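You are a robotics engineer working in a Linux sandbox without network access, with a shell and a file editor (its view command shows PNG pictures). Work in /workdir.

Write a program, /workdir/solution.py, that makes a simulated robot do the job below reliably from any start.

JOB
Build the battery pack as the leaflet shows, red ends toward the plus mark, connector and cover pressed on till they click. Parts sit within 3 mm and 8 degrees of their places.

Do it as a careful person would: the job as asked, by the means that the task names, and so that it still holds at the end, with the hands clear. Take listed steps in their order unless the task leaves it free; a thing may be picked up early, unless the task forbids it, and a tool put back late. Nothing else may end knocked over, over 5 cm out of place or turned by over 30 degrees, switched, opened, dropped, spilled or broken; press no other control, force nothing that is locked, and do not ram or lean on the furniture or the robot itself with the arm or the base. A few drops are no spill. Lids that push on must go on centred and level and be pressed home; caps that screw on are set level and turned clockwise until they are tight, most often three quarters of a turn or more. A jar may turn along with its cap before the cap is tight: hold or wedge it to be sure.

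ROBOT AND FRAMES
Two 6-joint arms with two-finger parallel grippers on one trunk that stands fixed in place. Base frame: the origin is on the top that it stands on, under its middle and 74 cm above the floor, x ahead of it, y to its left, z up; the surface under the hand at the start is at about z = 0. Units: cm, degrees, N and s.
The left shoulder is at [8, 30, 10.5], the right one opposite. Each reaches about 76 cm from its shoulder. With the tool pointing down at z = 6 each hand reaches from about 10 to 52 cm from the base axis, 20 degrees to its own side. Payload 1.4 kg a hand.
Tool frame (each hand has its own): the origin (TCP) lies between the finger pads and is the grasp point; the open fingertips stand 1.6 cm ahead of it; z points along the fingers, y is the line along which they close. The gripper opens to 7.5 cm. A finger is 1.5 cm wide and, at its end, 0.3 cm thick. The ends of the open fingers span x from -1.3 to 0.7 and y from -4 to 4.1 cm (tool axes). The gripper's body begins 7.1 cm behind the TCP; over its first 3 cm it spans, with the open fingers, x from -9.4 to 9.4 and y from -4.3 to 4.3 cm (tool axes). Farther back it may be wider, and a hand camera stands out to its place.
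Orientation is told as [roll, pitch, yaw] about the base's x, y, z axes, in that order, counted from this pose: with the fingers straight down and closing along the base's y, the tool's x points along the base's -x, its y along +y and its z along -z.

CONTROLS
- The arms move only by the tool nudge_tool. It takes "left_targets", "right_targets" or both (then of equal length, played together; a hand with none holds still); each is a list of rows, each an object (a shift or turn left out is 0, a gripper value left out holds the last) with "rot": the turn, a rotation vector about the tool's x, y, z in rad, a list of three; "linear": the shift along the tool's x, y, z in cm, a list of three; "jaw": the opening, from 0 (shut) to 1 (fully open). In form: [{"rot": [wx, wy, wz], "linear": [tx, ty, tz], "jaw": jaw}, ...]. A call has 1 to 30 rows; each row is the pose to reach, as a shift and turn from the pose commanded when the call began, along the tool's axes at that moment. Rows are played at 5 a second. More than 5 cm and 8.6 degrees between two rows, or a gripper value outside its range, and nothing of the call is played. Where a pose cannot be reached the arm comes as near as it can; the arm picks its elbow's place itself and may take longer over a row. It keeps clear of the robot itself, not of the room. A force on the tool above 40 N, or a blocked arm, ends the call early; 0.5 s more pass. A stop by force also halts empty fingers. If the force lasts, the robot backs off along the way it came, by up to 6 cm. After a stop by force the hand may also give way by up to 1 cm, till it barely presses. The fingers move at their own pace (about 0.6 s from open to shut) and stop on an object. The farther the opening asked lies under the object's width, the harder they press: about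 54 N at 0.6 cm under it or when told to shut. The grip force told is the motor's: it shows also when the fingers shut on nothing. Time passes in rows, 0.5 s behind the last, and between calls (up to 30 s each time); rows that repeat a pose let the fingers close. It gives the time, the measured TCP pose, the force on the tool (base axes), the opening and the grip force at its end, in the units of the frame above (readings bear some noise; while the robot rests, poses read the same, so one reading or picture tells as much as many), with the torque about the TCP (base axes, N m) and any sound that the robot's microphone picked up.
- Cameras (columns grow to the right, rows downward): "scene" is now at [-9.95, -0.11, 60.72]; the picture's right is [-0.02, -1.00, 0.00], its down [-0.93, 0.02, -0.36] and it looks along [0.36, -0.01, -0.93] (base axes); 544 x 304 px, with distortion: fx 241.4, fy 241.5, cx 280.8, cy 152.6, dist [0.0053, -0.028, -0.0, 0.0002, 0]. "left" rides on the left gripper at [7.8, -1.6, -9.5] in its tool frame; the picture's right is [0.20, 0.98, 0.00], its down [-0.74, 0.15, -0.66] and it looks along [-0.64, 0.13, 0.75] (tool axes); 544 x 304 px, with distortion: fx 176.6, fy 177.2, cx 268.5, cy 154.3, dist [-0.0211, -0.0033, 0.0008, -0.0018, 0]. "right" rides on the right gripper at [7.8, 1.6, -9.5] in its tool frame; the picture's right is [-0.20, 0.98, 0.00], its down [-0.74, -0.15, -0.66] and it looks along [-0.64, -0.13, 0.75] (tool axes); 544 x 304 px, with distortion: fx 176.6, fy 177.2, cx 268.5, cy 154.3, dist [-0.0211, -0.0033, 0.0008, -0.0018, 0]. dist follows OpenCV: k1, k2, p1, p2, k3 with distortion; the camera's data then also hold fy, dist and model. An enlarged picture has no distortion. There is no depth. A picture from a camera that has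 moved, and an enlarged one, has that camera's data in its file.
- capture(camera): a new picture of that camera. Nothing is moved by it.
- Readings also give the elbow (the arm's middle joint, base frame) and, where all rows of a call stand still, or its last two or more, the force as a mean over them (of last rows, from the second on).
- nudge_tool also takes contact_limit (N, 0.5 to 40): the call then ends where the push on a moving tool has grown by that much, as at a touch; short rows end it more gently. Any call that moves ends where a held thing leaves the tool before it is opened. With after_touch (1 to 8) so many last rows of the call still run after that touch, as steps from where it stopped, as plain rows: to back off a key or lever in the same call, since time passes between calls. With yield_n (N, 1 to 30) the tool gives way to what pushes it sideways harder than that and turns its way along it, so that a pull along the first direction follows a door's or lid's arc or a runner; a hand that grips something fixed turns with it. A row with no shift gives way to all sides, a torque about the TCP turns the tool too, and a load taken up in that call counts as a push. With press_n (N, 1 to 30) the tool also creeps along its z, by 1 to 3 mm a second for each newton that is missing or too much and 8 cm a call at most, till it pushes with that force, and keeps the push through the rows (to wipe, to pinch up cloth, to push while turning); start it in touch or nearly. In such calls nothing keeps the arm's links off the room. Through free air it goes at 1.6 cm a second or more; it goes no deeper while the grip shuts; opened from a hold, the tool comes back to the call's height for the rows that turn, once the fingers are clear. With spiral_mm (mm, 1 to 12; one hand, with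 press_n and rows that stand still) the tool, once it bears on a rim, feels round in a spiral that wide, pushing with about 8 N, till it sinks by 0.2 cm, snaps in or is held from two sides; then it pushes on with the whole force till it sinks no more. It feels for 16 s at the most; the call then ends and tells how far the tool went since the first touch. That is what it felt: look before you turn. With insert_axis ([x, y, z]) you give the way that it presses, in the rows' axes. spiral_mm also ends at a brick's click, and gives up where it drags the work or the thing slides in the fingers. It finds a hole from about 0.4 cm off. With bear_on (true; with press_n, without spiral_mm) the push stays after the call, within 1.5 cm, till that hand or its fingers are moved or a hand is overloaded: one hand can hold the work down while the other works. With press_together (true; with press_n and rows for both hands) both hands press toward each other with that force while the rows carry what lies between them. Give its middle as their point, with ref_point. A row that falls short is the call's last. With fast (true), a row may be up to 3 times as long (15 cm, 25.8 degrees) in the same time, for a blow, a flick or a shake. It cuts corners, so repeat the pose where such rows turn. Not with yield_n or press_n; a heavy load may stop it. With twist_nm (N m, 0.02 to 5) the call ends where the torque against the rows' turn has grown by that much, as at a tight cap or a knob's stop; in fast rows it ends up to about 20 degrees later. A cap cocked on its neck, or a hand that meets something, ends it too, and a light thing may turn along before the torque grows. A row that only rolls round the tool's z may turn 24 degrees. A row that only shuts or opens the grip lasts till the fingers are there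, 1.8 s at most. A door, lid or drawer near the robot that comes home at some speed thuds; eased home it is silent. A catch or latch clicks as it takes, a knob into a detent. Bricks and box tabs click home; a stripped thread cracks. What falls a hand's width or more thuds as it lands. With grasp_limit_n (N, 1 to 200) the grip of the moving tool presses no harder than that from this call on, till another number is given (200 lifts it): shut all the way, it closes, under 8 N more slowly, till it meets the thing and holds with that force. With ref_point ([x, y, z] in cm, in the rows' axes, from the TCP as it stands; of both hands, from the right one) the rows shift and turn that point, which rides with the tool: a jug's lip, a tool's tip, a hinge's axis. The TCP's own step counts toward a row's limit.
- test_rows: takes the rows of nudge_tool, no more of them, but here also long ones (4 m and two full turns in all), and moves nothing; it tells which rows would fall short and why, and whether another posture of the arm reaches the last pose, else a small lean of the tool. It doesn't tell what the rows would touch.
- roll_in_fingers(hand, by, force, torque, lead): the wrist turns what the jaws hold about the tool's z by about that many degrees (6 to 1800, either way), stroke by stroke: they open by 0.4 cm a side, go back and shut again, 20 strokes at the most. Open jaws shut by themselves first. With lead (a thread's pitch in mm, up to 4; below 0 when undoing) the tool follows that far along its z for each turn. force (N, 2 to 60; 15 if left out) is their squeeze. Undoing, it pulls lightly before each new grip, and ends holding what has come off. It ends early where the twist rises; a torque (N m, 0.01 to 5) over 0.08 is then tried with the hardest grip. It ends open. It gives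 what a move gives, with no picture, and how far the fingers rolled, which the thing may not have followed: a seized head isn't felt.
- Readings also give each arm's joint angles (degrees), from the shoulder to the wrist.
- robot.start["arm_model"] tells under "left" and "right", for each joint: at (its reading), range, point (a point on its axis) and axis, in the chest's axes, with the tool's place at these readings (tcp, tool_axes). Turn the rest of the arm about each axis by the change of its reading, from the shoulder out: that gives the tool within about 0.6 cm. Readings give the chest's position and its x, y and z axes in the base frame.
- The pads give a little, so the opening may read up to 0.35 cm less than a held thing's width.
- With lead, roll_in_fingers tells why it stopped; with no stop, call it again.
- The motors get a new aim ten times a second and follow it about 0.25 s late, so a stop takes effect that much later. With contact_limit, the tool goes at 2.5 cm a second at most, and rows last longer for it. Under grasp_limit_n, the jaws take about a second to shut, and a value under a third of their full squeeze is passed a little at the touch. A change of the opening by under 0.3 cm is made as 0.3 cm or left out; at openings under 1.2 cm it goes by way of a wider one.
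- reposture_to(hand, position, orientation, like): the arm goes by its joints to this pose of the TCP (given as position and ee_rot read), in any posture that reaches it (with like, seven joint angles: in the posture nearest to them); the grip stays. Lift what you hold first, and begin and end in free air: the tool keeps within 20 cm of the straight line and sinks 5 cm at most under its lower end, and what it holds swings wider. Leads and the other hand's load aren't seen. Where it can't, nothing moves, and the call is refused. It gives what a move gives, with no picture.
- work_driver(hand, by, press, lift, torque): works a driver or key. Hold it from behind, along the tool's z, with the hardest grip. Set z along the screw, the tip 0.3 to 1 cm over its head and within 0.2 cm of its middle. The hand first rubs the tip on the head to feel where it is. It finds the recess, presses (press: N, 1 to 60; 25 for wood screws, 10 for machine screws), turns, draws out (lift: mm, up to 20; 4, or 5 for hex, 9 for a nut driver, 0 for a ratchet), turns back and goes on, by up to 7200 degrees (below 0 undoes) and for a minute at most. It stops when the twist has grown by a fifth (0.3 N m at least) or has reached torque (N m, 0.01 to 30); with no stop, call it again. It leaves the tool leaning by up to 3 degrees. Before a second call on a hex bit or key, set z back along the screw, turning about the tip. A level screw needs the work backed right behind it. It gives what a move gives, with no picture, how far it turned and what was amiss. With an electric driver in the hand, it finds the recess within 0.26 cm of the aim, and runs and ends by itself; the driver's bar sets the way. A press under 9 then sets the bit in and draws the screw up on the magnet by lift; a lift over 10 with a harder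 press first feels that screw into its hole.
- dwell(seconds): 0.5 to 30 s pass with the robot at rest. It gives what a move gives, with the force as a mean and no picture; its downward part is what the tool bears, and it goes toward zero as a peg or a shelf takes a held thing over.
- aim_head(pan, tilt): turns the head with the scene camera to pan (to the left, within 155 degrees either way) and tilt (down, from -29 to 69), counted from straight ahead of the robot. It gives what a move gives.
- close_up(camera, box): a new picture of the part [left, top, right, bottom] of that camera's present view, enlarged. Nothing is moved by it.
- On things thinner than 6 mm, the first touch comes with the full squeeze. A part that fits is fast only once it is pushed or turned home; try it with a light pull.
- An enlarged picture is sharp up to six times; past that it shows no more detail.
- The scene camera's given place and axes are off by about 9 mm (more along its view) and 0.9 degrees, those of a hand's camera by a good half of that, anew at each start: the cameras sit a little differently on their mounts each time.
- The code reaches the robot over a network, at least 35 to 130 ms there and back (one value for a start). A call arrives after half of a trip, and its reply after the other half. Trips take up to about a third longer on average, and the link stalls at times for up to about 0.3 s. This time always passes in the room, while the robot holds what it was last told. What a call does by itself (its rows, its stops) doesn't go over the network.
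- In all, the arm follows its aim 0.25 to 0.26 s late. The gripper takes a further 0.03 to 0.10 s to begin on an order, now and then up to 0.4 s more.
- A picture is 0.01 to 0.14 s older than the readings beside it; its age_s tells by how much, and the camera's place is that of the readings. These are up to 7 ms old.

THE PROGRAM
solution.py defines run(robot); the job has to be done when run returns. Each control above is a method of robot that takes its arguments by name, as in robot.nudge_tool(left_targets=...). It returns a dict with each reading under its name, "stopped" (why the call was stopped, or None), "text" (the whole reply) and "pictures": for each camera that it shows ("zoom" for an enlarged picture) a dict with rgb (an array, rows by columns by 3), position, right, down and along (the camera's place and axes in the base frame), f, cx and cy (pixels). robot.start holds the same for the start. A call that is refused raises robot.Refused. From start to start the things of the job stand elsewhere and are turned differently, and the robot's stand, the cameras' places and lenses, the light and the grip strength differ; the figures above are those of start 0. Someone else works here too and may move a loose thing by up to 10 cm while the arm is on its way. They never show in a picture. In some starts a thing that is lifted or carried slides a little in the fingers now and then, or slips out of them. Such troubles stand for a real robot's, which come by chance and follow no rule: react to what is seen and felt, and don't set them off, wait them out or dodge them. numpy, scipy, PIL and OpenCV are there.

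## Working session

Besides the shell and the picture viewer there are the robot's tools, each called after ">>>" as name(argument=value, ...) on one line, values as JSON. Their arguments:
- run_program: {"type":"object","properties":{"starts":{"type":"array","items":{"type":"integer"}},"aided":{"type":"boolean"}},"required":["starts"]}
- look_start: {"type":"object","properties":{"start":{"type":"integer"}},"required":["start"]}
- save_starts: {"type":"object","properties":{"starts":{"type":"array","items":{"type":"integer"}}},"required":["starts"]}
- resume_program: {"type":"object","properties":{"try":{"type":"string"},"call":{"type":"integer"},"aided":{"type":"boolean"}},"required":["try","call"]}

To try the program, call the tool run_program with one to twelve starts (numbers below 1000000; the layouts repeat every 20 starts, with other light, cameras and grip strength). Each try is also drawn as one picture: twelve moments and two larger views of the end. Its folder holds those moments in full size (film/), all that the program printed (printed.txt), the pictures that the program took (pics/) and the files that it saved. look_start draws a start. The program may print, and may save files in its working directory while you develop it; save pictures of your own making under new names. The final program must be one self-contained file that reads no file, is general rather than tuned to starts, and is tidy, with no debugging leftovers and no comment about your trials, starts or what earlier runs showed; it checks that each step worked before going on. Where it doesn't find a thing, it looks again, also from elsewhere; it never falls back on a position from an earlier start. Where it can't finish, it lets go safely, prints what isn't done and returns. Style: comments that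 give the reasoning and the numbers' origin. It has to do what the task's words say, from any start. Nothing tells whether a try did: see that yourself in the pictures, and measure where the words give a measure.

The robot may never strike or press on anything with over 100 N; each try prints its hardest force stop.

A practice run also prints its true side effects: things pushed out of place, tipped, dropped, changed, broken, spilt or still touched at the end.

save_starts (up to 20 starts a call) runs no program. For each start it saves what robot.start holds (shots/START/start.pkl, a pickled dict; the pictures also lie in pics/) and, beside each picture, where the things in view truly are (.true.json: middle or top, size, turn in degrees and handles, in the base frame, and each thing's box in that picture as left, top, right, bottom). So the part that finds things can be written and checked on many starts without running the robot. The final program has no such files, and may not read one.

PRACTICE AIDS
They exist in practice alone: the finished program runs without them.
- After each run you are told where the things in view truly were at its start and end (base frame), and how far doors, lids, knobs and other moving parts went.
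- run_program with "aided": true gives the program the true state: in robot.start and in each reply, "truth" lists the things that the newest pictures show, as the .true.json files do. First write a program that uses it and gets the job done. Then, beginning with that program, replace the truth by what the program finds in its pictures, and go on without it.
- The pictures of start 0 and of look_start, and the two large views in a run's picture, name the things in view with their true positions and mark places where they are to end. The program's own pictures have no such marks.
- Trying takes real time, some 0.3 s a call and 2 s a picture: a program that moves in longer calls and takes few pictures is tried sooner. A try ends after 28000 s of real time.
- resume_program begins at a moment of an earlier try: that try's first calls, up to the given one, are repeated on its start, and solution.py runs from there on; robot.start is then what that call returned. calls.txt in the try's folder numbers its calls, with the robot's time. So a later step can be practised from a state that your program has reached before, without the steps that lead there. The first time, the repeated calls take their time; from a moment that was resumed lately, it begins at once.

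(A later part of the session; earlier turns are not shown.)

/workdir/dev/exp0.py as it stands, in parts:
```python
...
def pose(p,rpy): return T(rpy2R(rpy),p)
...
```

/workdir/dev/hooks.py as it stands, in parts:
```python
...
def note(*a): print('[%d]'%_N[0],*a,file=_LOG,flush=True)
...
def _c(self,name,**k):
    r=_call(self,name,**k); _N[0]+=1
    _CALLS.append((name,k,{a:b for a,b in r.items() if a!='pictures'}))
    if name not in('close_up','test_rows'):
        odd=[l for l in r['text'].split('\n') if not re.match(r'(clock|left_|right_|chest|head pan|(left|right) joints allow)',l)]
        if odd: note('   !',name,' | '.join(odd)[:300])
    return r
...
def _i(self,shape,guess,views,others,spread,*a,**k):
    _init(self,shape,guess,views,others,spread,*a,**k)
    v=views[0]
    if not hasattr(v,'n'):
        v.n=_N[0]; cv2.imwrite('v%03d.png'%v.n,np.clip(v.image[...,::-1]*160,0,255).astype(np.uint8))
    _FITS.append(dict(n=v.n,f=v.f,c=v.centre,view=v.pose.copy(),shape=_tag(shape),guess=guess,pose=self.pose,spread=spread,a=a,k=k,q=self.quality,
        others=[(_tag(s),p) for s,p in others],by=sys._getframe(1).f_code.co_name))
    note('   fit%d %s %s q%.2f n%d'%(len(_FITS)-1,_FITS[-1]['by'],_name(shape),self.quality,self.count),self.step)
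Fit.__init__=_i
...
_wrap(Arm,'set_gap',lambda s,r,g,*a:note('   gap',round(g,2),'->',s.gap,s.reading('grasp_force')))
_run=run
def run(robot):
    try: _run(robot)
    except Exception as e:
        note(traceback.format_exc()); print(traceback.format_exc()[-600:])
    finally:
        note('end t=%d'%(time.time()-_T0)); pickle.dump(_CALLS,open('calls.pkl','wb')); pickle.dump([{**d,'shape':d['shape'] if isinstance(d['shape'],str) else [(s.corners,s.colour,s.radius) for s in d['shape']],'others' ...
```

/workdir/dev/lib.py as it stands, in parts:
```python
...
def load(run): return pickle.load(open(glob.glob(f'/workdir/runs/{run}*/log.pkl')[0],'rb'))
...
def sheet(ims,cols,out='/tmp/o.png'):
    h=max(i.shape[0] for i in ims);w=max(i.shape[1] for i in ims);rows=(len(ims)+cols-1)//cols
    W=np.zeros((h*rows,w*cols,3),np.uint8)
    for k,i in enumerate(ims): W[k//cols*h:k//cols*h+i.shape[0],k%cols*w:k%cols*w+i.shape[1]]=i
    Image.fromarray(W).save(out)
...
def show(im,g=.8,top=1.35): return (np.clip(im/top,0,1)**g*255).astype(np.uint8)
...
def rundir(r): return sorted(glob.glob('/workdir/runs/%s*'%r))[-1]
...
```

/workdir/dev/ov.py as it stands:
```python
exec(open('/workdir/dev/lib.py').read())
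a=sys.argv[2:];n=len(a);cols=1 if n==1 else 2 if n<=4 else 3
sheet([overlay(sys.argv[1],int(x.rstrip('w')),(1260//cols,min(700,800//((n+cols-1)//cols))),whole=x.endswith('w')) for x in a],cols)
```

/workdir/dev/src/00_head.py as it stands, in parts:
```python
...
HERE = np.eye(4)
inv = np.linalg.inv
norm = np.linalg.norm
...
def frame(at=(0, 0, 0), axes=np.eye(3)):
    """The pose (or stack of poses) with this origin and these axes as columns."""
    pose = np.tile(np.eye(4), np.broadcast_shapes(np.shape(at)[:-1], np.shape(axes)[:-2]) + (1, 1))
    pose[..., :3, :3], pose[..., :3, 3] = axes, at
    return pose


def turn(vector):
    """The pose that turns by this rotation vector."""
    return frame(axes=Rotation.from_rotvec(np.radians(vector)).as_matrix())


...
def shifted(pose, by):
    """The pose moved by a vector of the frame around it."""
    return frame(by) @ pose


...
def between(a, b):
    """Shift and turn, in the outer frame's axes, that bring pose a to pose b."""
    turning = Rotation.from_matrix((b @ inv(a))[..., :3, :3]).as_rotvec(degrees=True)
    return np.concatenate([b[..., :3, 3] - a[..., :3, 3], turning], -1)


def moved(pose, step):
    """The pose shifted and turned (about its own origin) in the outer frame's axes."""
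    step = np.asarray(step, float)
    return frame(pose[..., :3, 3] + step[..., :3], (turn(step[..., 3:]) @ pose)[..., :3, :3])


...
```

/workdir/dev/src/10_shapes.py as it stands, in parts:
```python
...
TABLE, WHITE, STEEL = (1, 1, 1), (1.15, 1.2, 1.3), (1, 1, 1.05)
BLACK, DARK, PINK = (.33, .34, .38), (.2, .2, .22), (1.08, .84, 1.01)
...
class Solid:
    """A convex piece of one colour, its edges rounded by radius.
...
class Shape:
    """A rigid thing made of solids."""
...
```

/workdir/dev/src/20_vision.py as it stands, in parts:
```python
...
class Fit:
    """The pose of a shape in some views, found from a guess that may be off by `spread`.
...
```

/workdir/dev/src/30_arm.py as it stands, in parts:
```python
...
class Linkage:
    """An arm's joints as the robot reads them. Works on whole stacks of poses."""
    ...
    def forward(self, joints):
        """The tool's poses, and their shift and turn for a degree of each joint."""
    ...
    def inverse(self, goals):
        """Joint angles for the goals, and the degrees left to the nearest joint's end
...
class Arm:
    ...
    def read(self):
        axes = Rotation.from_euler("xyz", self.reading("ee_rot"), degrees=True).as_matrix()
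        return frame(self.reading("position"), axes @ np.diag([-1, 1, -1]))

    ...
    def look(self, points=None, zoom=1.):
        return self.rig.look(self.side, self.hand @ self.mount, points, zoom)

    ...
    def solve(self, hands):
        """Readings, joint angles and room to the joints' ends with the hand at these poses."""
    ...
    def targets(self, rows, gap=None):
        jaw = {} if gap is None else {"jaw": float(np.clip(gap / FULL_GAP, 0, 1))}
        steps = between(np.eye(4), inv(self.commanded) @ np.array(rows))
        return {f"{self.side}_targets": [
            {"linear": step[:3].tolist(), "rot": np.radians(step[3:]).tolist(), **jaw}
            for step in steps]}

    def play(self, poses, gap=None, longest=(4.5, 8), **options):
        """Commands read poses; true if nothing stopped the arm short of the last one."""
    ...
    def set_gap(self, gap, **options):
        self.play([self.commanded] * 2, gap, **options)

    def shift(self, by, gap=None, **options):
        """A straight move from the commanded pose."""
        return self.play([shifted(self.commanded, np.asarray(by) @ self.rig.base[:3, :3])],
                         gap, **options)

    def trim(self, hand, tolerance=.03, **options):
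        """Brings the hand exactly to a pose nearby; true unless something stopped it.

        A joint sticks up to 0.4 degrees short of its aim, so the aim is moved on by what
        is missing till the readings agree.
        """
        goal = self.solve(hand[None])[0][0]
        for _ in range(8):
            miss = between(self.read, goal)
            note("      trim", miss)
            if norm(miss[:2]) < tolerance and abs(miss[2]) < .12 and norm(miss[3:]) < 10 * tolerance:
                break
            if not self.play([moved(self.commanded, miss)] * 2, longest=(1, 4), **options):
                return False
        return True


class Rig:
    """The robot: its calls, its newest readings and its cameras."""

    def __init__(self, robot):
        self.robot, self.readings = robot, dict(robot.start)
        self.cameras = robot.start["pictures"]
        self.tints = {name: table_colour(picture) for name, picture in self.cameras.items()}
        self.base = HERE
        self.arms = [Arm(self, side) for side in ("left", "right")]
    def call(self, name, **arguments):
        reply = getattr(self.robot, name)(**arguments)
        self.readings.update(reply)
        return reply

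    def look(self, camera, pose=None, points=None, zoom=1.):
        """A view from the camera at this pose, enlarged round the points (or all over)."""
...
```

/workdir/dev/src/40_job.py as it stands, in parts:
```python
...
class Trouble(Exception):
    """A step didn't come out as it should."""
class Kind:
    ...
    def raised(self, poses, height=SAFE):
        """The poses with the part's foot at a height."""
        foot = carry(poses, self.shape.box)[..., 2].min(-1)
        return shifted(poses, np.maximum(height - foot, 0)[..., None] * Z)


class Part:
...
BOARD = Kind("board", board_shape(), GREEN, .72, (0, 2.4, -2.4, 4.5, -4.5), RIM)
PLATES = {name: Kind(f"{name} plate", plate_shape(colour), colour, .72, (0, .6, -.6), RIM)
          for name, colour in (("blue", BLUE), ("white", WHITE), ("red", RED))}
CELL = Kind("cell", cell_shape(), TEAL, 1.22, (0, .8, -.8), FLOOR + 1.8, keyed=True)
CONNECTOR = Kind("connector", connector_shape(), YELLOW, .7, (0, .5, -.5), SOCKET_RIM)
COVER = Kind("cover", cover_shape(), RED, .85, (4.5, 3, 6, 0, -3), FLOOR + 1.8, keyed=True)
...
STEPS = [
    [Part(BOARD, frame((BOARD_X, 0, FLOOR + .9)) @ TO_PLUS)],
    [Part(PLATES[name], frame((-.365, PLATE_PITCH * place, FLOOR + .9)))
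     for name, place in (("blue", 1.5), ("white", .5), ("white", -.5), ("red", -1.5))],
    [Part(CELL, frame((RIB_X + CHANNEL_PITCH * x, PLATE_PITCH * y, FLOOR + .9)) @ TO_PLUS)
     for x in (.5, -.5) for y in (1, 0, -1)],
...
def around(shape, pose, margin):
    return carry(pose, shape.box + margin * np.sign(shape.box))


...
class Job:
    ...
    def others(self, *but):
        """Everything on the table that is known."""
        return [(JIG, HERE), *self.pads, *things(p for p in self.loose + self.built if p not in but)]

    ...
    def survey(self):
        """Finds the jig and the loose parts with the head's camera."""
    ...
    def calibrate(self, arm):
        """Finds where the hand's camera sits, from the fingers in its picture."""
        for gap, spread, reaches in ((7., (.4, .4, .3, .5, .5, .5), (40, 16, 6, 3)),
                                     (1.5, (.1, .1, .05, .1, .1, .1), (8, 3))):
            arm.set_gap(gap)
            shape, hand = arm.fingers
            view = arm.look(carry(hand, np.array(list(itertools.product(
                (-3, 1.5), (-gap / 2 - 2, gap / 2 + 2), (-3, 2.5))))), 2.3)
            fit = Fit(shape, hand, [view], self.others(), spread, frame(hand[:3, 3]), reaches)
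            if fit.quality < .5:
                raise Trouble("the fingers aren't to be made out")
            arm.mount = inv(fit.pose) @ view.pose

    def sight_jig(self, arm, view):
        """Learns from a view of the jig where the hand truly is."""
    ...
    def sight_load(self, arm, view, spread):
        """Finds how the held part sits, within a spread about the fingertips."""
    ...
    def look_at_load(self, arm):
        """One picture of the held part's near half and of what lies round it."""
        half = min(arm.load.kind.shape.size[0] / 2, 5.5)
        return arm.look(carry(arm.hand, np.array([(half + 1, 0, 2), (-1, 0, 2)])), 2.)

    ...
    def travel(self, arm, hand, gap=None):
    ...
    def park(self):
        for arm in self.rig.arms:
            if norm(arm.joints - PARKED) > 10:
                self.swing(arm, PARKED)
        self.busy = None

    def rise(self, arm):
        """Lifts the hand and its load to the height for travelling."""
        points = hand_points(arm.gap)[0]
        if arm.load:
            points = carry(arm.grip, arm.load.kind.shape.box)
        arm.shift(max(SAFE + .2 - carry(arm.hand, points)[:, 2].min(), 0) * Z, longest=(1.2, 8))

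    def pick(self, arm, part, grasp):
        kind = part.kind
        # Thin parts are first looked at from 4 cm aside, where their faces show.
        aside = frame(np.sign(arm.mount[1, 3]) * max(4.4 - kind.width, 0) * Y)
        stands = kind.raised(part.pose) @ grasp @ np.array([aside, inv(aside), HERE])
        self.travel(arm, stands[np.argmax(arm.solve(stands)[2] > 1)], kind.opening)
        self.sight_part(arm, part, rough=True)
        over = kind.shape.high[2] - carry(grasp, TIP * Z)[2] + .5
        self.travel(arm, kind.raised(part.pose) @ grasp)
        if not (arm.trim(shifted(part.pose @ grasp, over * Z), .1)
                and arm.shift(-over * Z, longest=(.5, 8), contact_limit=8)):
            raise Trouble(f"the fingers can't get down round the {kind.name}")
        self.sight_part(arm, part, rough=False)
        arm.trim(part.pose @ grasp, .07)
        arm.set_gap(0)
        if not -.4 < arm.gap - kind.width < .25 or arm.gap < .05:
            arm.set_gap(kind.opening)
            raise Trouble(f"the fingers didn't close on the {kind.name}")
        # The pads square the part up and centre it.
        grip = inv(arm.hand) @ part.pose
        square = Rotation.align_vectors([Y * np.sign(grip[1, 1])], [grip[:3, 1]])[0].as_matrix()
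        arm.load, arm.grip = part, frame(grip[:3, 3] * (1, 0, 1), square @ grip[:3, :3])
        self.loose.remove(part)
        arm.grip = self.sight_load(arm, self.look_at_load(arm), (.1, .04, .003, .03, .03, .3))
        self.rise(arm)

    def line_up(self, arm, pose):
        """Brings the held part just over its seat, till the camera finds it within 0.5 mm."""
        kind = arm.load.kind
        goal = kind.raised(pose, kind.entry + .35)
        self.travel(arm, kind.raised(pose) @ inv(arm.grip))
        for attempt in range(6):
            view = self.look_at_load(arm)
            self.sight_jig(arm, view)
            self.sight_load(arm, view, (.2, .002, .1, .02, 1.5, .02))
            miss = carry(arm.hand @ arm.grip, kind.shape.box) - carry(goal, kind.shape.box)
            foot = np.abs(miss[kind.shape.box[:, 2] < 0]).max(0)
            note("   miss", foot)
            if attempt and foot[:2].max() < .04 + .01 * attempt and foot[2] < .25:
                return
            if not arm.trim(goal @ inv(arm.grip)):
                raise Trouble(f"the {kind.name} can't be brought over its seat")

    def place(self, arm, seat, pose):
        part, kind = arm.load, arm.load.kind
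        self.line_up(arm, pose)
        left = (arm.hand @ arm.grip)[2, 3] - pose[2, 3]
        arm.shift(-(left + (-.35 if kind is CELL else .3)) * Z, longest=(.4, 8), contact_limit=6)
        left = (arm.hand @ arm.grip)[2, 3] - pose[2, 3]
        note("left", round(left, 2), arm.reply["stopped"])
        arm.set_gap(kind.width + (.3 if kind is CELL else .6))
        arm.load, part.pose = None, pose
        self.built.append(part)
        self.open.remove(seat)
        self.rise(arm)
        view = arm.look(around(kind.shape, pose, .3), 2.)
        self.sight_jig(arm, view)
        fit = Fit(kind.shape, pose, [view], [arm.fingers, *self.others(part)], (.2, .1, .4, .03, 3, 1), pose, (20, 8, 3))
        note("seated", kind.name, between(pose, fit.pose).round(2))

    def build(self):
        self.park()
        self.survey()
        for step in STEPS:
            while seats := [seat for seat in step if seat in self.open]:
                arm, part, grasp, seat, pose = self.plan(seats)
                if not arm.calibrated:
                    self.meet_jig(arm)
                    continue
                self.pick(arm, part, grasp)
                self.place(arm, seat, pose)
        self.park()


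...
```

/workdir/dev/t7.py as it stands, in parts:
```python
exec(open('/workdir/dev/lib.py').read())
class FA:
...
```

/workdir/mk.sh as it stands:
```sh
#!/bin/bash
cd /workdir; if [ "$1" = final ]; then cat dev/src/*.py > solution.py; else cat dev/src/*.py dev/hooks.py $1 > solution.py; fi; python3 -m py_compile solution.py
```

View /tmp/o.png

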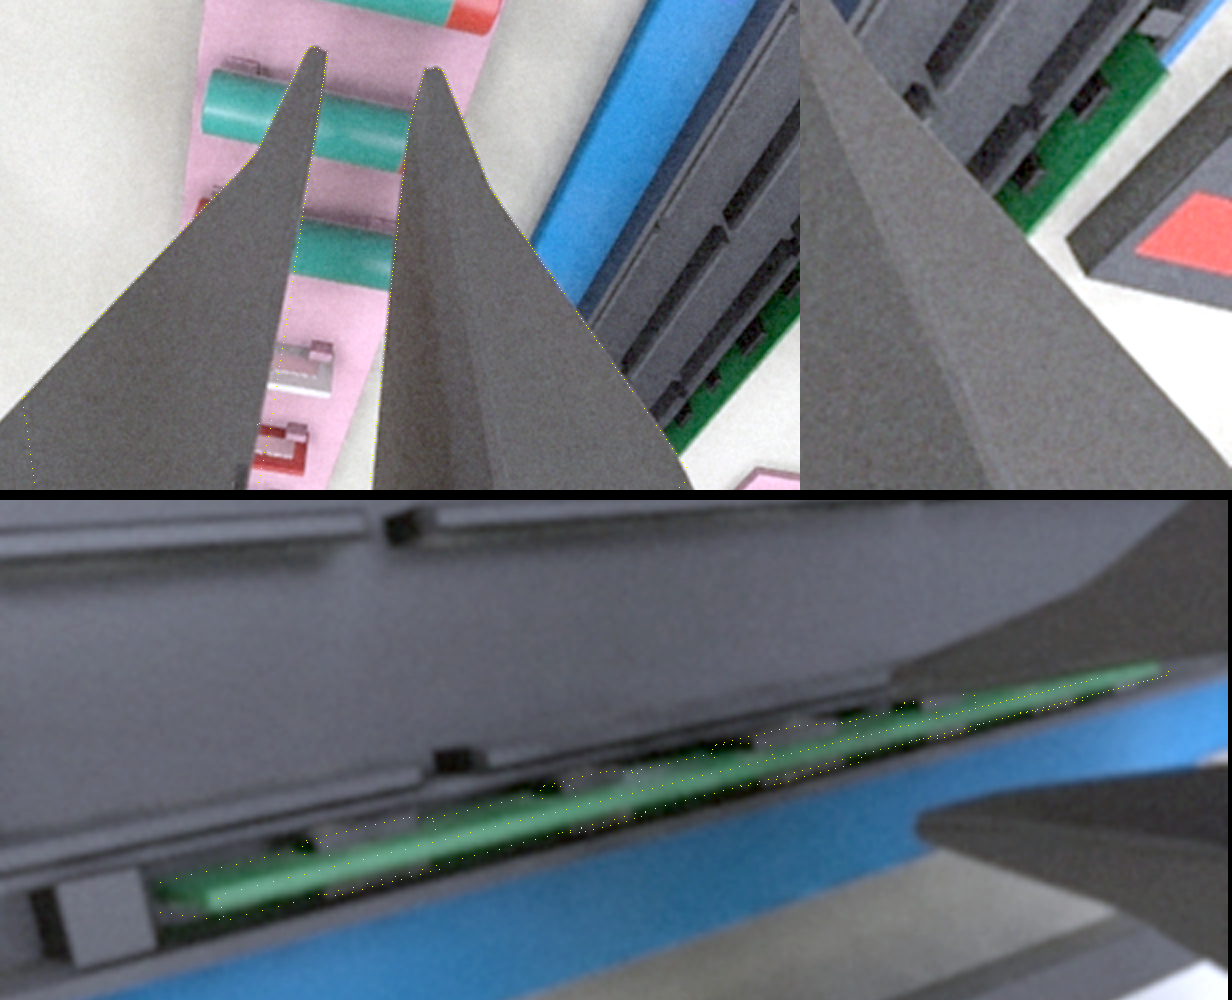

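```bash
cd /workdir; cat > dev/calls.py <<'E'
import sys,pickle,glob,numpy as np
np.set_printoptions(precision=2,suppress=True,linewidth=200)
C=pickle.load(open(sorted(glob.glob('/workdir/runs/%s*'%sys.argv[1]))[-1]+'/calls.pkl','rb'))
for i in range(int(sys.argv[2]),int(sys.argv[3])+1):
    n,k,r=C[i-1]
    if n!='nudge_tool': continue
    h=[s for s in('left','right') if s+'_targets' in k][0];T=k[h+'_targets']
    print(i,len(T),np.array(T[-1]['linear']),np.degrees(T[-1]['rot']),'->',r[h+'_position'],r[h+'_ee_rot'],'F',r[h+'_wrist_force'],'g',r[h+'_finger_gap'],r[h+'_joint angles'] if len(sys.argv)>4 else '','STOP' if r['stopped'] else '')
E
python3 dev/calls.py 016 42 55 j
```

```text
42 13 [-19.15  15.     2.7 ] [ -4.45   1.03 -37.93] -> [36.07, -0.94, 7.36] [1.1, -5.8, 90.5] F [-1.4, -2.7, 0.4] g 0.41 [46.3, 38.0, 0.0, 64.7, 73.8, 85.2, -44.1] 
44 4 [-0.09 -0.06  2.17] [-0.19 -0.06 -0.02] -> [36.12, -0.67, 5.3] [1.3, -6.0, 90.6] F [1.7, 2.3, 1.0] g 0.41 [46.4, 38.8, 0.0, 68.1, 69.7, 84.9, -44.1] 
45 2 [-0.03  0.04  0.1 ] [0.02 0.14 0.08] -> [36.02, -0.66, 5.19] [1.3, -5.9, 90.6] F [1.8, 0.3, 0.8] g 0.41 [46.5, 38.7, 0.0, 68.5, 69.4, 84.9, -44.0] 
46 2 [-0.03 -0.05 -0.01] [0.02 0.04 0.08] -> [36.04, -0.68, 5.15] [1.4, -5.9, 90.6] F [-0.9, -0.1, 0.0] g 0.41 [46.4, 38.8, 0.0, 68.4, 69.5, 84.9, -44.1] 
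47 2 [-0.06 -0.03 -0.05] [0.12 0.04 0.08] -> [36.1, -0.51, 5.17] [1.3, -5.7, 90.6] F [2.5, 2.5, -0.2] g 0.41 [46.6, 39.3, 0.0, 67.6, 69.9, 85.2, -43.9] 
48 2 [ 0.11  0.03 -0.05] [ 0.02 -0.16  0.07] -> [36.07, -0.67, 4.9] [1.5, -5.5, 90.5] F [0.2, 0.9, 0.3] g 0.41 [46.5, 39.3, 0.0, 68.2, 69.5, 85.1, -43.9] 
49 2 [-0.07  0.   -0.3 ] [ 0.21 -0.36 -0.03] -> [36.03, -0.68, 5.04] [1.3, -5.7, 90.5] F [1.3, 1.0, -0.1] g 0.41 [46.5, 38.9, 0.0, 68.6, 69.3, 85.1, -43.9] 
50 2 [-0.07 -0.04 -0.16] [ 0.01 -0.16 -0.03] -> [35.97, -0.69, 5.09] [1.4, -5.6, 90.5] F [0.2, 0.1, -1.0] g 0.41 [46.6, 38.9, 0.0, 68.4, 69.6, 85.1, -43.9] 
51 2 [-0.07 -0.1  -0.11] [ 0.11 -0.26 -0.03] -> [36.07, -0.6, 5.33] [1.2, -6.1, 90.5] F [0.4, 0.3, -0.6] g 0.41 [46.5, 38.7, 0.0, 68.2, 69.5, 84.9, -43.9] 
53 5 [ 0.19 -0.03  1.65] [ 0. -0. -0.] -> [36.11, -0.65, 4.42] [1.1, -6.2, 90.4] F [-1.7, -2.6, -1.1] g 0.41 [46.4, 38.7, 0.0, 70.3, 67.3, 84.9, -43.9] STOP
54 2 [-0.  0.  0.] [-0.  0.  0.] -> [36.09, -0.56, 4.62] [1.1, -6.3, 90.5] F [-0.4, -0.6, -0.6] g 1.07 [46.5, 38.7, 0.0, 69.9, 67.7, 84.8, -43.9] 
55 2 [-0.19  0.03 -1.77] [-0.  0. -0.] -> [36.04, -0.48, 6.27] [1.2, -6.1, 90.6] F [-3.0, -3.8, -1.7] g 1.07 [46.6, 38.8, 0.0, 65.9, 71.7, 84.8, -43.9] 
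```

```bash
cd /workdir; cat > /tmp/x1.py <<'E'

def _b(self):
    arm=self.rig.arms[1];self.park()
    P=frame((36,-.6,8))@turn(90*Z)@turn((180-6)*Y)
    self.rig.base=HERE;self.swing=lambda a,e,g=None:a.play(list(a.linkage.forward(np.linspace(a.joints,e,25))[0]))
    self.travel(arm,P);LOG=[]
    def go(tag,poses,**k):
        arm.play(poses,**k);LOG.append((tag,arm.commanded,arm.read))
    go('start',[arm.commanded]*3)
    for ax,n in ((X,'x'),(Y,'y'),(Z,'z')):
        for s in (1,-1):
            for i in range(10): go(n+'+-'[s<0],[shifted(arm.commanded,s*.05*ax)]*2)
    for i in range(4): go('still',[arm.commanded]*2)
    for ax,n in ((X,'X'),(Y,'Y')):
        for s in (1,-1,1,-1):
            go(n+'+-'[s<0],[shifted(arm.commanded,s*.5*ax)],longest=(.05,1))
    # decaying shake, then rest
    for k in range(8):
        c=shifted(arm.commanded,np.random.default_rng(k).normal(size=3)*.1)
        q=arm.linkage.inverse(c[None])[0][0]
        go('shake',list(arm.linkage.forward(np.array([q+a*np.ones(6) for a in np.repeat((1.,-.8,.62,-.5,.4,-.3,.2,-.1,0),2)]))[0]))
    pickle.dump((LOG,self.rig.robot.start['arm_model'],self.rig.robot.start['chest position']),open('x.pkl','wb'))
Job.build=_b
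E
./mk.sh /tmp/x1.py
```

```text
(no output)
```

>>> run_program(starts=[11], aided=true)

```text
start 11: the program ran to its end; ended at 135 s after 84 calls; force stops 0; side effects: none; picture: runs/017_start11/film.png
truly, at the start (base frame, cm): battery cell middle [20.9, 22.5, 1.5], turned 90.0 degrees; battery cell middle [20.9, 17.9, 1.5], turned 90.0 degrees; battery cell middle [20.9, 13.3, 1.5], turned 90.0 degrees; battery cell middle [20.9, 8.7, 1.5], turned 90.0 degrees; battery cell middle [20.9, 4.1, 1.5], turned 90.0 degrees; battery cell middle [20.9, -0.5, 1.5], turned 90.0 degrees; blue contact plate middle [20.9, -16.9, 1.4], turned -90.0 degrees; white contact plate middle [20.9, -6.5, 1.4], turned -90.0 degrees; white contact plate middle [20.9, -22.1, 1.4], turned -90.0 degrees; red contact plate middle [20.9, -11.7, 1.4], turned -90.0 degrees; protection board middle [36.1, -25.2, 0.9], turned -128.0 degrees; battery connector middle [27.6, -33.5, 0.8], turned -140.0 degrees; battery cover middle [42.9, 9.9, 0.6], turned -93.0 degrees; lid hinge middle [33.9, 36.0, 1.4], turned 0.0 degrees; lid hinge middle [33.9, 41.0, 1.4], turned 0.0 degrees; coin cell middle [26.4, 33.0, 1.0], turned -90.0 degrees
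truly, at the end (base frame, cm): battery cell middle [20.9, 22.5, 1.5], turned 90.0 degrees; battery cell middle [20.9, 17.9, 1.5], turned 90.0 degrees; battery cell middle [20.9, 13.3, 1.5], turned 90.0 degrees; battery cell middle [20.9, 8.7, 1.5], turned 90.0 degrees; battery cell middle [20.9, 4.1, 1.5], turned 90.0 degrees; battery cell middle [20.9, -0.5, 1.5], turned 90.0 degrees; blue contact plate middle [20.9, -16.9, 1.4], turned -90.0 degrees; white contact plate middle [20.9, -6.5, 1.4], turned -90.0 degrees; white contact plate middle [20.9, -22.1, 1.4], turned -90.0 degrees; red contact plate middle [20.9, -11.7, 1.4], turned -90.0 degrees; protection board middle [36.1, -25.2, 0.9], turned -128.0 degrees; battery cover middle [42.9, 9.9, 0.6], turned -93.0 degrees; memory stick middle [19.6, 50.0, 1.0], turned -90.0 degrees; processor middle [26.4, 51.8, 1.0], turned 0.0 degrees; radio card middle [26.4, 45.0, 1.0], turned -90.0 degrees; memory stick middle [19.6, 39.8, 1.0], turned -90.0 degrees
```

```bash
cd /workdir; cat > /tmp/a.py <<'E'
exec(open('/workdir/dev/lib.py').read())
L,am,ch=pickle.load(open(rundir(sys.argv[1])+'/x.pkl','rb'));K=Linkage({'arm_model':am,'chest position':ch},'right')
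c=np.array([l[1] for l in L]);r=np.array([l[2] for l in L]);qc=K.inverse(c)[0];qr=K.inverse(r)[0]
import matplotlib;matplotlib.use('agg');import matplotlib.pyplot as P
f,a=P.subplots(3,3,figsize=(15,9));a=a.ravel()
for i in range(3): a[i].plot(c[:,i,3],'.-');a[i].plot(r[:,i,3],'.-');a[i].set_title('xyz'[i])
for i in range(6): a[3+i].plot(qc[:,i],'.-');a[3+i].plot(qr[:,i],'.-');a[3+i].set_title('J%d'%(i+1))
P.tight_layout();P.savefig('/tmp/o.png',dpi=85)
E
python3 /tmp/a.py 017
```

```text
Traceback (most recent call last):
  File "/tmp/a.py", line 4, in <module>
    import matplotlib;matplotlib.use('agg');import matplotlib.pyplot as P
    ^^^^^^^^^^^^^^^^^
ModuleNotFoundError: No module named 'matplotlib'
```

View /tmp/o.png

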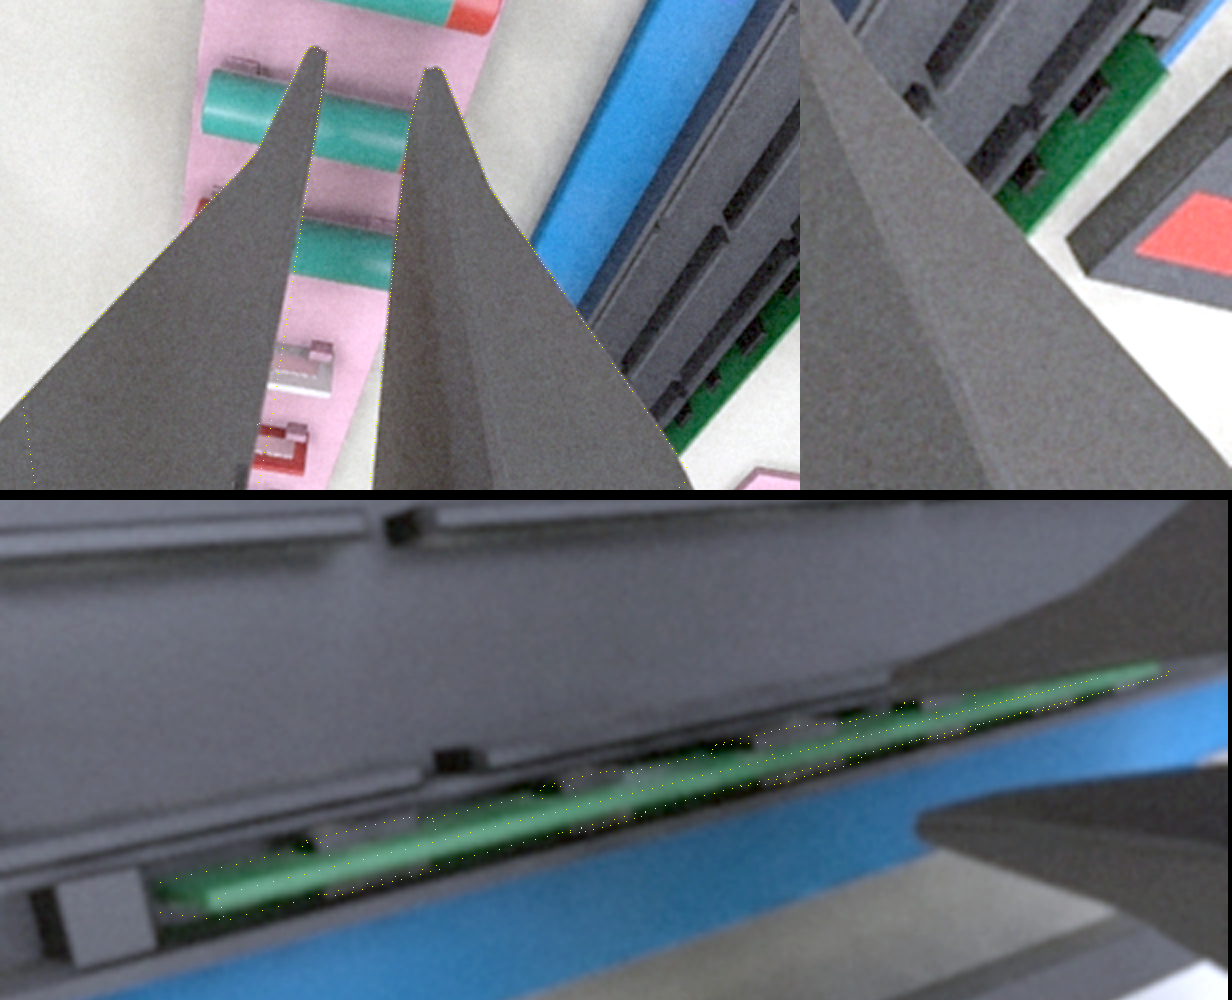

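```bash
cd /workdir; cat >> dev/lib.py <<'E'
def plot(series,title,w=420,h=280,grid=None):
    im=np.full((h,w,3),255,np.uint8);lo=min(np.min(s) for s in series);hi=max(np.max(s) for s in series)+1e-6
    Yp=lambda v:(h-8-(np.asarray(v)-lo)/(hi-lo)*(h-26)).astype(int)
    if grid:
        for g in np.arange(np.ceil(lo/grid)*grid,hi,grid): im[Yp(g),::3]=170
    for s,c in zip(series,[(0,0,255),(255,0,0),(0,150,0)]):
        p=np.c_[np.linspace(4,w-4,len(s)).astype(int),Yp(s)];cv2.polylines(im,[p.astype(np.int32)],False,c,1,cv2.LINE_AA)
        for q in p: cv2.circle(im,tuple(q.tolist()),1,c,-1)
    cv2.putText(im,'%s %.2f..%.2f'%(title,lo,hi),(3,12),0,.45,(0,0,0),1);return im
E
cat > /tmp/a.py <<'E'
exec(open('/workdir/dev/lib.py').read())
L,am,ch=pickle.load(open(rundir(sys.argv[1])+'/x.pkl','rb'));K=Linkage({'arm_model':am,'chest position':ch},'right')
c=np.array([l[1] for l in L]);r=np.array([l[2] for l in L]);qc=K.inverse(c)[0];qr=K.inverse(r)[0]
sheet([plot([c[:,i,3],r[:,i,3]],'xyz'[i],grid=.1) for i in range(3)]+[plot([qc[:,i],qr[:,i]],'J%d'%(i+1),grid=.2) for i in range(6)],3)
E
python3 /tmp/a.py 017
```

```text
(no output)
```

View /tmp/o.png

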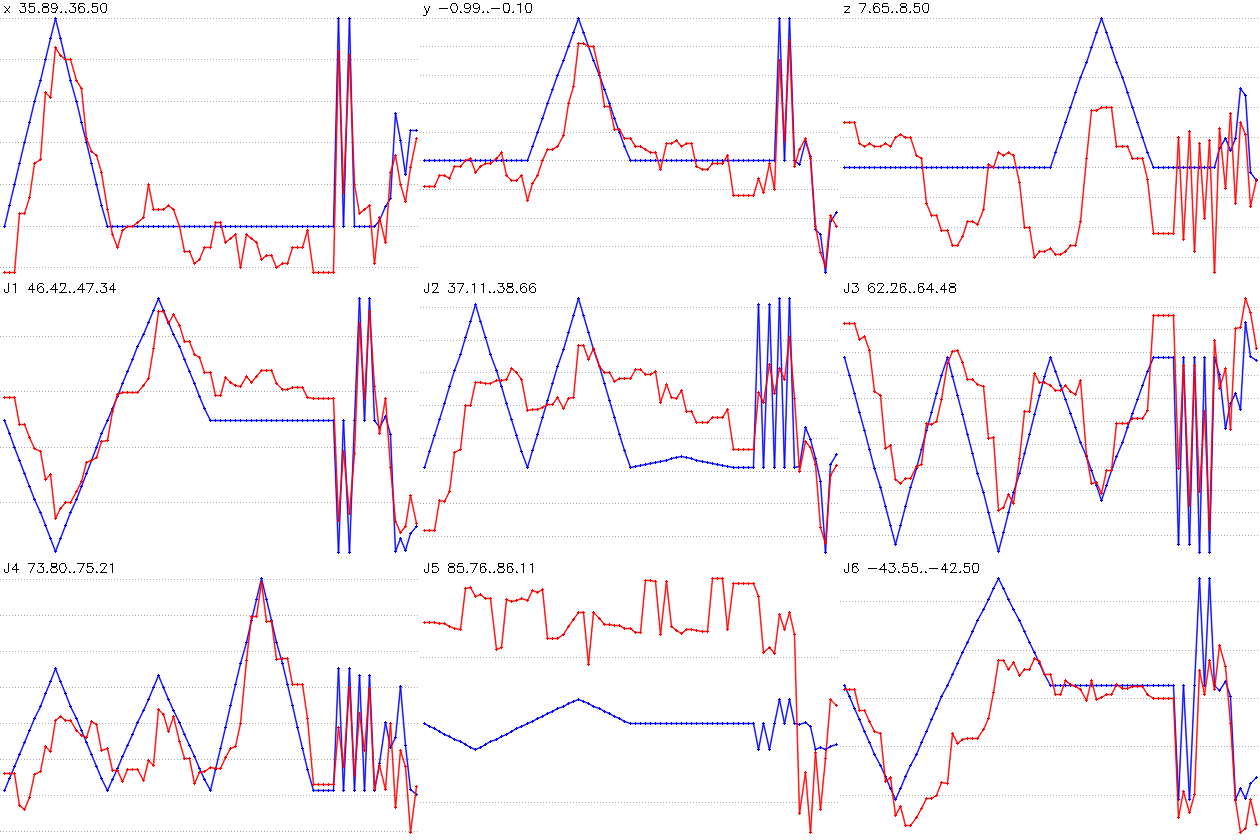

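```bash
cd /workdir/dev; python3 - <<'E'
p='src/30_arm.py';s=open(p).read()
a=s.index('    def trim(');b=s.index('class Rig')
s=s[:a]+'''    def trim(self, hand, tolerance=.05):
        """Brings the hand exactly to a pose nearby; true unless something stopped it.

        A joint sticks up to 0.5 degrees short of its aim and then jumps, so the aim is
        moved on by most of what is missing till the readings agree.
        """
        goal = self.solve(hand[None])[0][0]
        for attempt in range(7):
            miss = between(self.read, goal)
            if norm(miss[:2]) < tolerance and abs(miss[2]) < .18 and norm(miss[3:]) < .45:
                break
            step = between(self.commanded, goal) if norm(miss[:3]) > .6 else .7 * miss
            if not self.play([moved(self.commanded, step)] * 2, longest=(1, 4)):
                return False
        note("      trim", attempt, miss)
        return True

    def feel_in(self, force, width):
        """Presses straight down, feeling round in a spiral of that width if it bears on a rim."""
        down = -self.hand[2, :3]
        self.reply = self.rig.call("nudge_tool", **self.targets([self.commanded] * 2), press_n=force,
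                                   spiral_mm=10 * width, insert_axis=down.tolist())
        self.commanded = self.read


'''+s[b:]
open(p,'w').write(s)
p='src/40_job.py';s=open(p).read()
s=s.replace("""            if fit.quality < .5:
                raise Trouble("the fingers""","""            if fit.quality < .3:
                raise Trouble("the fingers""")
s=s.replace('''        # Thin parts are first looked at from 4 cm aside, where their faces show.
        aside = frame(np.sign(arm.mount[1, 3]) * max(4.4 - kind.width, 0) * Y)
        stands = kind.raised(part.pose) @ grasp @ np.array([aside, inv(aside), HERE])
        self.travel(arm, stands[np.argmax(arm.solve(stands)[2] > 1)], kind.opening)
''','''        self.step_aside(arm, kind, kind.raised(part.pose) @ grasp)
''')
s=s.replace('''    def pick(self''','''    def step_aside(self, arm, kind, hand):
        """Thin parts are looked at from 4 cm beside the hand's pose, where their faces show."""
        aside = frame(np.sign(arm.mount[1, 3]) * max(4.4 - kind.width, 0) * Y)
        stands = hand @ np.array([aside, inv(aside), HERE])
        self.travel(arm, stands[np.argmax(arm.solve(stands)[2] > 1)], kind.opening)

    def pick(self''')
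s=s.replace("foot[:2].max() < .04 + .01 * attempt and foot[2] < .25","foot[:2].max() < .06 + .01 * attempt and foot[2] < .3")
s=s.replace("goal = kind.raised(pose, kind.entry + .35)","goal = kind.raised(pose, kind.entry + .45)")
a=s.index('    def place');b=s.index('    def build')
s=s[:a]+'''    def place(self, arm, seat, pose):
        part, kind = arm.load, arm.load.kind
        self.line_up(arm, pose)
        left = (arm.hand @ arm.grip)[2, 3] - pose[2, 3]
        if kind is CELL:
            arm.shift(-(left - .3) * Z, longest=(.4, 8), contact_limit=6)
            left = (arm.hand @ arm.grip)[2, 3] - pose[2, 3]
        if kind is not CELL or left > 1:
            arm.feel_in(8, .4)
        if kind in (CONNECTOR, COVER):
            note("left", between(pose, arm.hand @ arm.grip))
            arm.feel_in(25, .3)
        note("left", between(pose, arm.hand @ arm.grip))
        view = self.look_at_load(arm)
        self.sight_jig(arm, view)
        note("left", between(pose, arm.hand @ self.sight_load(arm, view, (.2, .002, .1, .02, 1.5, .02))))
        arm.set_gap(kind.width + (.35 if kind is CELL else .6))
        hand = arm.hand
        arm.load, part.pose = None, pose
        self.built.append(part)
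        self.open.remove(seat)
        self.rise(arm)
        self.step_aside(arm, kind, shifted(hand, 3 * Z))
        view = arm.look(around(kind.shape, pose, 0), 2.)
        self.sight_jig(arm, view)
        fit = Fit(kind.shape, pose, [view], [arm.fingers, *self.others(part)], (.06, .04, .4, .03, 3, .3), pose, (16, 6, 3))
        note("seated", kind.name, between(pose, fit.pose).round(2))

'''+s[b:]
s=s.replace('''        self.park()
        self.survey()
        for step''','''        if not self.loose:
            self.park()
            self.survey()
        for step''')
open(p,'w').write(s)

p='hooks.py';s=open(p).read()
s=s.replace("_run=run\n",'''_KINDS={k.name:k for k in (BOARD,CELL,CONNECTOR,COVER,*PLATES.values())}; _SEATS=[s for st in STEPS for s in st]; _STATES={}; _RESUME=None
_ARM=('commanded','mount','calibrated','stiffness','evidence','last_joints','last_rest')
_plan=Job.plan
def _p(self,*a,**k):
    if not any(a.load for a in self.rig.arms):
        import copy
        _STATES[_N[0]]=copy.deepcopy(dict(arms=[{k:getattr(a,k) for k in _ARM} for a in self.rig.arms],base=self.rig.base,readings={k:v for k,v in self.rig.readings.items() if k!='pictures'},
          loose=[(p.kind.name,p.pose) for p in self.loose],built=[(p.kind.name,p.pose) for p in self.built],open=[_SEATS.index(s) for s in self.open],
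          pads=[(s.solids[0].corners,p) for s,p in self.pads],leaflets=[(s.solids[0].corners,p) for s,p in self.leaflets],busy=self.busy and self.busy.side))
    return _plan(self,*a,**k)
Job.plan=_p
_jinit=Job.__init__
def _ji(self,robot):
    if not _RESUME:
        _STATES['start']=robot.start;return _jinit(self,robot)
    S=pickle.load(open('/workdir/runs/%s/states.pkl'%_RESUME[0],'rb'));s=S[_RESUME[1]];_STATES['start']=S['start'];_N[0]=_RESUME[1];_CALLS.extend([('x',{},{})]*_N[0])
    class R:
        start=S['start']
        def __getattr__(_,n): return getattr(robot,n)
    _jinit(self,R());r=self.rig;r.readings.update(s['readings']);r.base=s['base']
    for a,d in zip(r.arms,s['arms']): a.__dict__.update(d)
    self.loose,self.built=([Part(_KINDS[n],p) for n,p in s[k]] for k in('loose','built'));self.open=[_SEATS[i] for i in s['open']]
    self.pads=[(Shape([Solid(c,PINK)]),p) for c,p in s['pads']];self.leaflets=[(Shape([Solid(c,WHITE)]),p) for c,p in s['leaflets']]
    self.busy={a.side:a for a in r.arms}.get(s['busy'])
Job.__init__=_ji
_run=run
''')
s=s.replace("pickle.dump(_CALLS,open('calls.pkl','wb'));","pickle.dump(_CALLS,open('calls.pkl','wb')); pickle.dump(_STATES,open('states.pkl','wb'));")
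s=s.replace("print(traceback.format_exc()[-600:])","print(repr(e))")
s=s.replace("' | '.join(odd)[:300]","' | '.join(odd)[:420]")
s=s.replace("    note('   fit%d","    if self.spread[0]!=.05: note('   fit%d")
open(p,'w').write(s)
E
cd ..; ./mk.sh
```

```text
(no output)
```

>>> run_program(starts=[11], aided=true)

```text
start 11: the program ran to its end; ended at 128 s after 73 calls; force stops 0; side effects: none; picture: runs/018_start11/film.png
truly, at the start (base frame, cm): battery cell middle [20.9, 22.5, 1.5], turned 90.0 degrees; battery cell middle [20.9, 17.9, 1.5], turned 90.0 degrees; battery cell middle [20.9, 13.3, 1.5], turned 90.0 degrees; battery cell middle [20.9, 8.7, 1.5], turned 90.0 degrees; battery cell middle [20.9, 4.1, 1.5], turned 90.0 degrees; battery cell middle [20.9, -0.5, 1.5], turned 90.0 degrees; blue contact plate middle [20.9, -16.9, 1.4], turned -90.0 degrees; white contact plate middle [20.9, -6.5, 1.4], turned -90.0 degrees; white contact plate middle [20.9, -22.1, 1.4], turned -90.0 degrees; red contact plate middle [20.9, -11.7, 1.4], turned -90.0 degrees; protection board middle [36.1, -25.2, 0.9], turned -128.0 degrees; battery connector middle [27.6, -33.5, 0.8], turned -140.0 degrees; battery cover middle [42.9, 9.9, 0.6], turned -93.0 degrees; lid hinge middle [33.9, 36.0, 1.4], turned 0.0 degrees; lid hinge middle [33.9, 41.0, 1.4], turned 0.0 degrees; coin cell middle [26.4, 33.0, 1.0], turned -90.0 degrees
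truly, at the end (base frame, cm): battery cell middle [20.9, 4.1, 1.5], turned 90.0 degrees; battery cell middle [20.9, -0.5, 1.5], turned 90.0 degrees; blue contact plate middle [20.9, -16.9, 1.4], turned -90.0 degrees; white contact plate middle [20.9, -6.5, 1.4], turned -90.0 degrees; white contact plate middle [20.9, -22.1, 1.4], turned -90.0 degrees; red contact plate middle [20.9, -11.7, 1.4], turned -90.0 degrees; battery cover middle [42.9, 9.9, 0.6], turned -93.0 degrees; leaflet middle [59.1, 0.0, 13.3], turned -92.0 degrees
Trouble("the fingers can't get down round the blue plate")
```

```bash
cd /workdir; sed -n '/pick right/,$p' runs/018_start11/notes.txt | grep -v '^  ' | cut -c1-450; python3 dev/calls.py 018 38 50;python3 dev/calls.py 018 68 73;  python3 dev/ov.py 018 $(grep -o 'fit[0-9]* \(place\|sight_part\)' runs/018_start11/notes.txt | tail -2 | sed 's/fit\([0-9]*\).*/\1/')
```

```text
[25] pick right board t=25
[28]    fit10 sight_part board q0.64 n201 [-0.27  0.25 -0.62  0.07  0.43 -0.47]
[30]       trim 1 [ 0.06  0.08 -0.16  0.16 -0.02  0.16]
[32]    fit11 sight_part board q0.64 n241 [-0.06 -0.11  0.11  0.   -0.14 -0.1 ]
[34]       trim 2 [-0.05  0.04 -0.03 -0.01  0.34 -0.02]
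[35]    gap 0 -> 0.41 60.6
[36]    fit12 sight_load board q0.51 n140 [-0.11  0.02  0.    0.   -0.    0.59]
[37] place right board t=34
[39]    fit13 sight_jig jig q0.83 n941 [ 0.04  0.36  0.03  0.17 -0.02 -0.06]
[39]    fit15 sight_load board q0.42 n139 [-0.09  0.   -0.02  0.    1.41  0.01]
[39]    miss [0.13 0.62 1.97]
[46]       trim 6 [-0.02 -0.07  0.04  0.09  0.02 -0.01]
[47]    fit16 sight_jig jig q0.77 n967 [-0.02  0.01  0.02  0.07  0.02  0.06]
[47]    fit18 sight_load board q0.47 n130 [-0.11  0.   -0.07 -0.    1.92  0.  ]
[47]    miss [0.02 0.01 0.04]
[48]    ! nudge_tool the right tool went since the first touch: [0.03, 0.01, 0.01]
[48] left [ 0.2   0.01 -0.05  2.24 -0.74 -0.2 ]
[49]    fit19 sight_jig jig q0.74 n993 [ 0.14 -0.11 -0.09 -0.17 -0.04 -0.33]
[49]    fit21 sight_load board q0.40 n126 [-0.03  0.   -0.01 -0.   -0.11  0.01]
[49] left [ 0.05  0.15  0.04  2.3  -0.7   0.14]
[50]    gap 1.05 -> 1.07 0.0
[53]    fit22 sight_jig jig q0.58 n1203 [-0.43  0.09  0.07 -0.04  0.58  0.44]
[53]    fit24 place board q0.46 n207 [ 0.14 -0.05  0.19 -0.04 -1.09 -0.44]
[53] seated board [-0.05 -0.14  0.19 -1.09  0.04 -0.44]
[53] plan left blue plate [-12.28 -16.84   1.4 ] grasp [0.07 0.   1.88] [ 0.14  0.   -0.99] seat [-0.36 10.65  1.88]
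[53] meet_jig left t=56
[53] park t=56
[56]    gap 7.0 -> 6.99 0.0
[57]    fit25 calibrate fingers q0.83 n172 [-0.44  1.13  0.46 -0.04  0.17 -0.21]
[58]    gap 1.5 -> 1.52 0.0
[59]    fit26 calibrate fingers q0.40 n195 [-0.02  0.04  0.1  -0.16 -0.29  0.32]
[62]    fit27 meet_jig jig q0.40 n1030 [-0.26  0.38  0.85 -0.92 -1.54  2.23]
[62]    fit28 sight_jig jig q0.69 n632 [ 0.    0.04  0.1  -0.09  0.24 -0.04]
[64]    fit30 sight_jig jig q0.71 n917 [ 0.37  0.16 -0.23 -0.63 -1.28  0.26]
[66]    fit32 sight_jig jig q0.76 n551 [ 0.02  0.19  0.47 -1.28  1.07 -0.16]
[66] plan left blue plate [-12.28 -16.84   1.4 ] grasp [0.07 0.   1.88] [ 0.14  0.   -0.99] seat [-0.36 10.65  1.88]
[66] pick left blue plate t=70
[69]    fit34 sight_part blue plate q0.79 n112 [ 0.13  0.01 -0.12 -0.05  0.2   2.05]
[72]       trim 2 [-0.04 -0.01 -0.02  0.06 -0.2  -0.17]
[73]    ! nudge_tool stopped in row 3 (left hand): the force on the tool changed by as much as was asked; the commanded pose now lies on the row's line, as far along as the tool got
[73] Traceback (most recent call last):
<run_path>.Trouble: the fingers can't get down round the blue plate

[73] end t=78
38 13 [-19.17  14.76   2.47] [ -3.77   1.09 -37.27] -> [35.94, -1.28, 7.16] [1.0, -5.9, 90.1] F [-1.6, -2.6, -0.5] g 0.41  
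40 3 [-0.17 -0.09  1.97] [ 0.04 -0.16  0.05] -> [36.18, -0.85, 5.49] [1.0, -6.0, 90.2] F [0.3, -0.9, 0.7] g 0.41  
41 2 [-0.11  0.08  0.22] [-0.16  0.08 -0.06] -> [35.99, -0.72, 5.22] [1.3, -6.1, 90.3] F [-0.9, -0.2, -0.3] g 0.41  
42 2 [-0.04 -0.05  0.02] [0.05 0.15 0.01] -> [35.95, -0.68, 5.02] [1.3, -5.7, 90.3] F [-1.1, -1.4, -0.4] g 0.41  
43 2 [-0.03 -0.08 -0.12] [ 0.05 -0.13  0.01] -> [36.07, -0.58, 5.15] [1.2, -5.8, 90.3] F [-1.6, -2.2, -0.5] g 0.41  
44 2 [ 0.05  0.   -0.03] [-0.02 -0.06  0.01] -> [36.08, -0.6, 5.15] [1.2, -5.8, 90.3] F [-0.1, -0.3, -0.5] g 0.41  
45 2 [ 0.04  0.01 -0.03] [-0.02 -0.06  0.01] -> [36.08, -0.59, 5.15] [1.2, -5.8, 90.3] F [-0.3, 0.5, -0.2] g 0.41  
46 2 [ 0.05  0.01 -0.03] [-0.02 -0.06  0.01] -> [36.06, -0.63, 5.19] [1.2, -5.8, 90.3] F [0.4, 0.4, 0.7] g 0.41  
48 2 [-0.  0. -0.] [-0.  0.  0.] -> [36.22, -0.72, 3.76] [0.5, -8.2, 90.2] F [-1.0, 0.5, 9.0] g 0.41  
50 2 [-0.  0.  0.] [ 0. -0.  0.] -> [36.12, -0.71, 3.75] [0.7, -7.7, 89.7] F [-3.1, -0.9, 9.1] g 1.07  
68 10 [-4.01  2.37  0.33] [-1.02  1.24 48.37] -> [20.21, -14.23, 8.0] [1.7, 9.7, 178.6] F [-1.3, 4.5, -1.0] g 1.52  
70 7 [-0.19  4.17  0.03] [-0.23 -0.22  0.45] -> [19.96, -18.3, 8.01] [2.0, 9.7, 178.1] F [-0.5, 8.5, -2.6] g 1.52  
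71 4 [-0.45 -0.01  2.79] [-0.  0. -0.] -> [19.91, -18.62, 5.37] [2.1, 9.7, 178.1] F [1.2, -7.2, 1.1] g 1.52  
72 2 [-0.08 -0.05  0.23] [ 0.24 -0.15  0.12] -> [19.89, -18.55, 5.04] [1.8, 9.3, 178.1] F [-1.0, 2.5, -1.0] g 1.52  
73 3 [-0.18 -0.03  1.09] [ 0. -0. -0.] -> [19.86, -18.55, 4.38] [1.8, 9.4, 178.0] F [0.4, -0.4, 0.2] g 1.52  STOP
```

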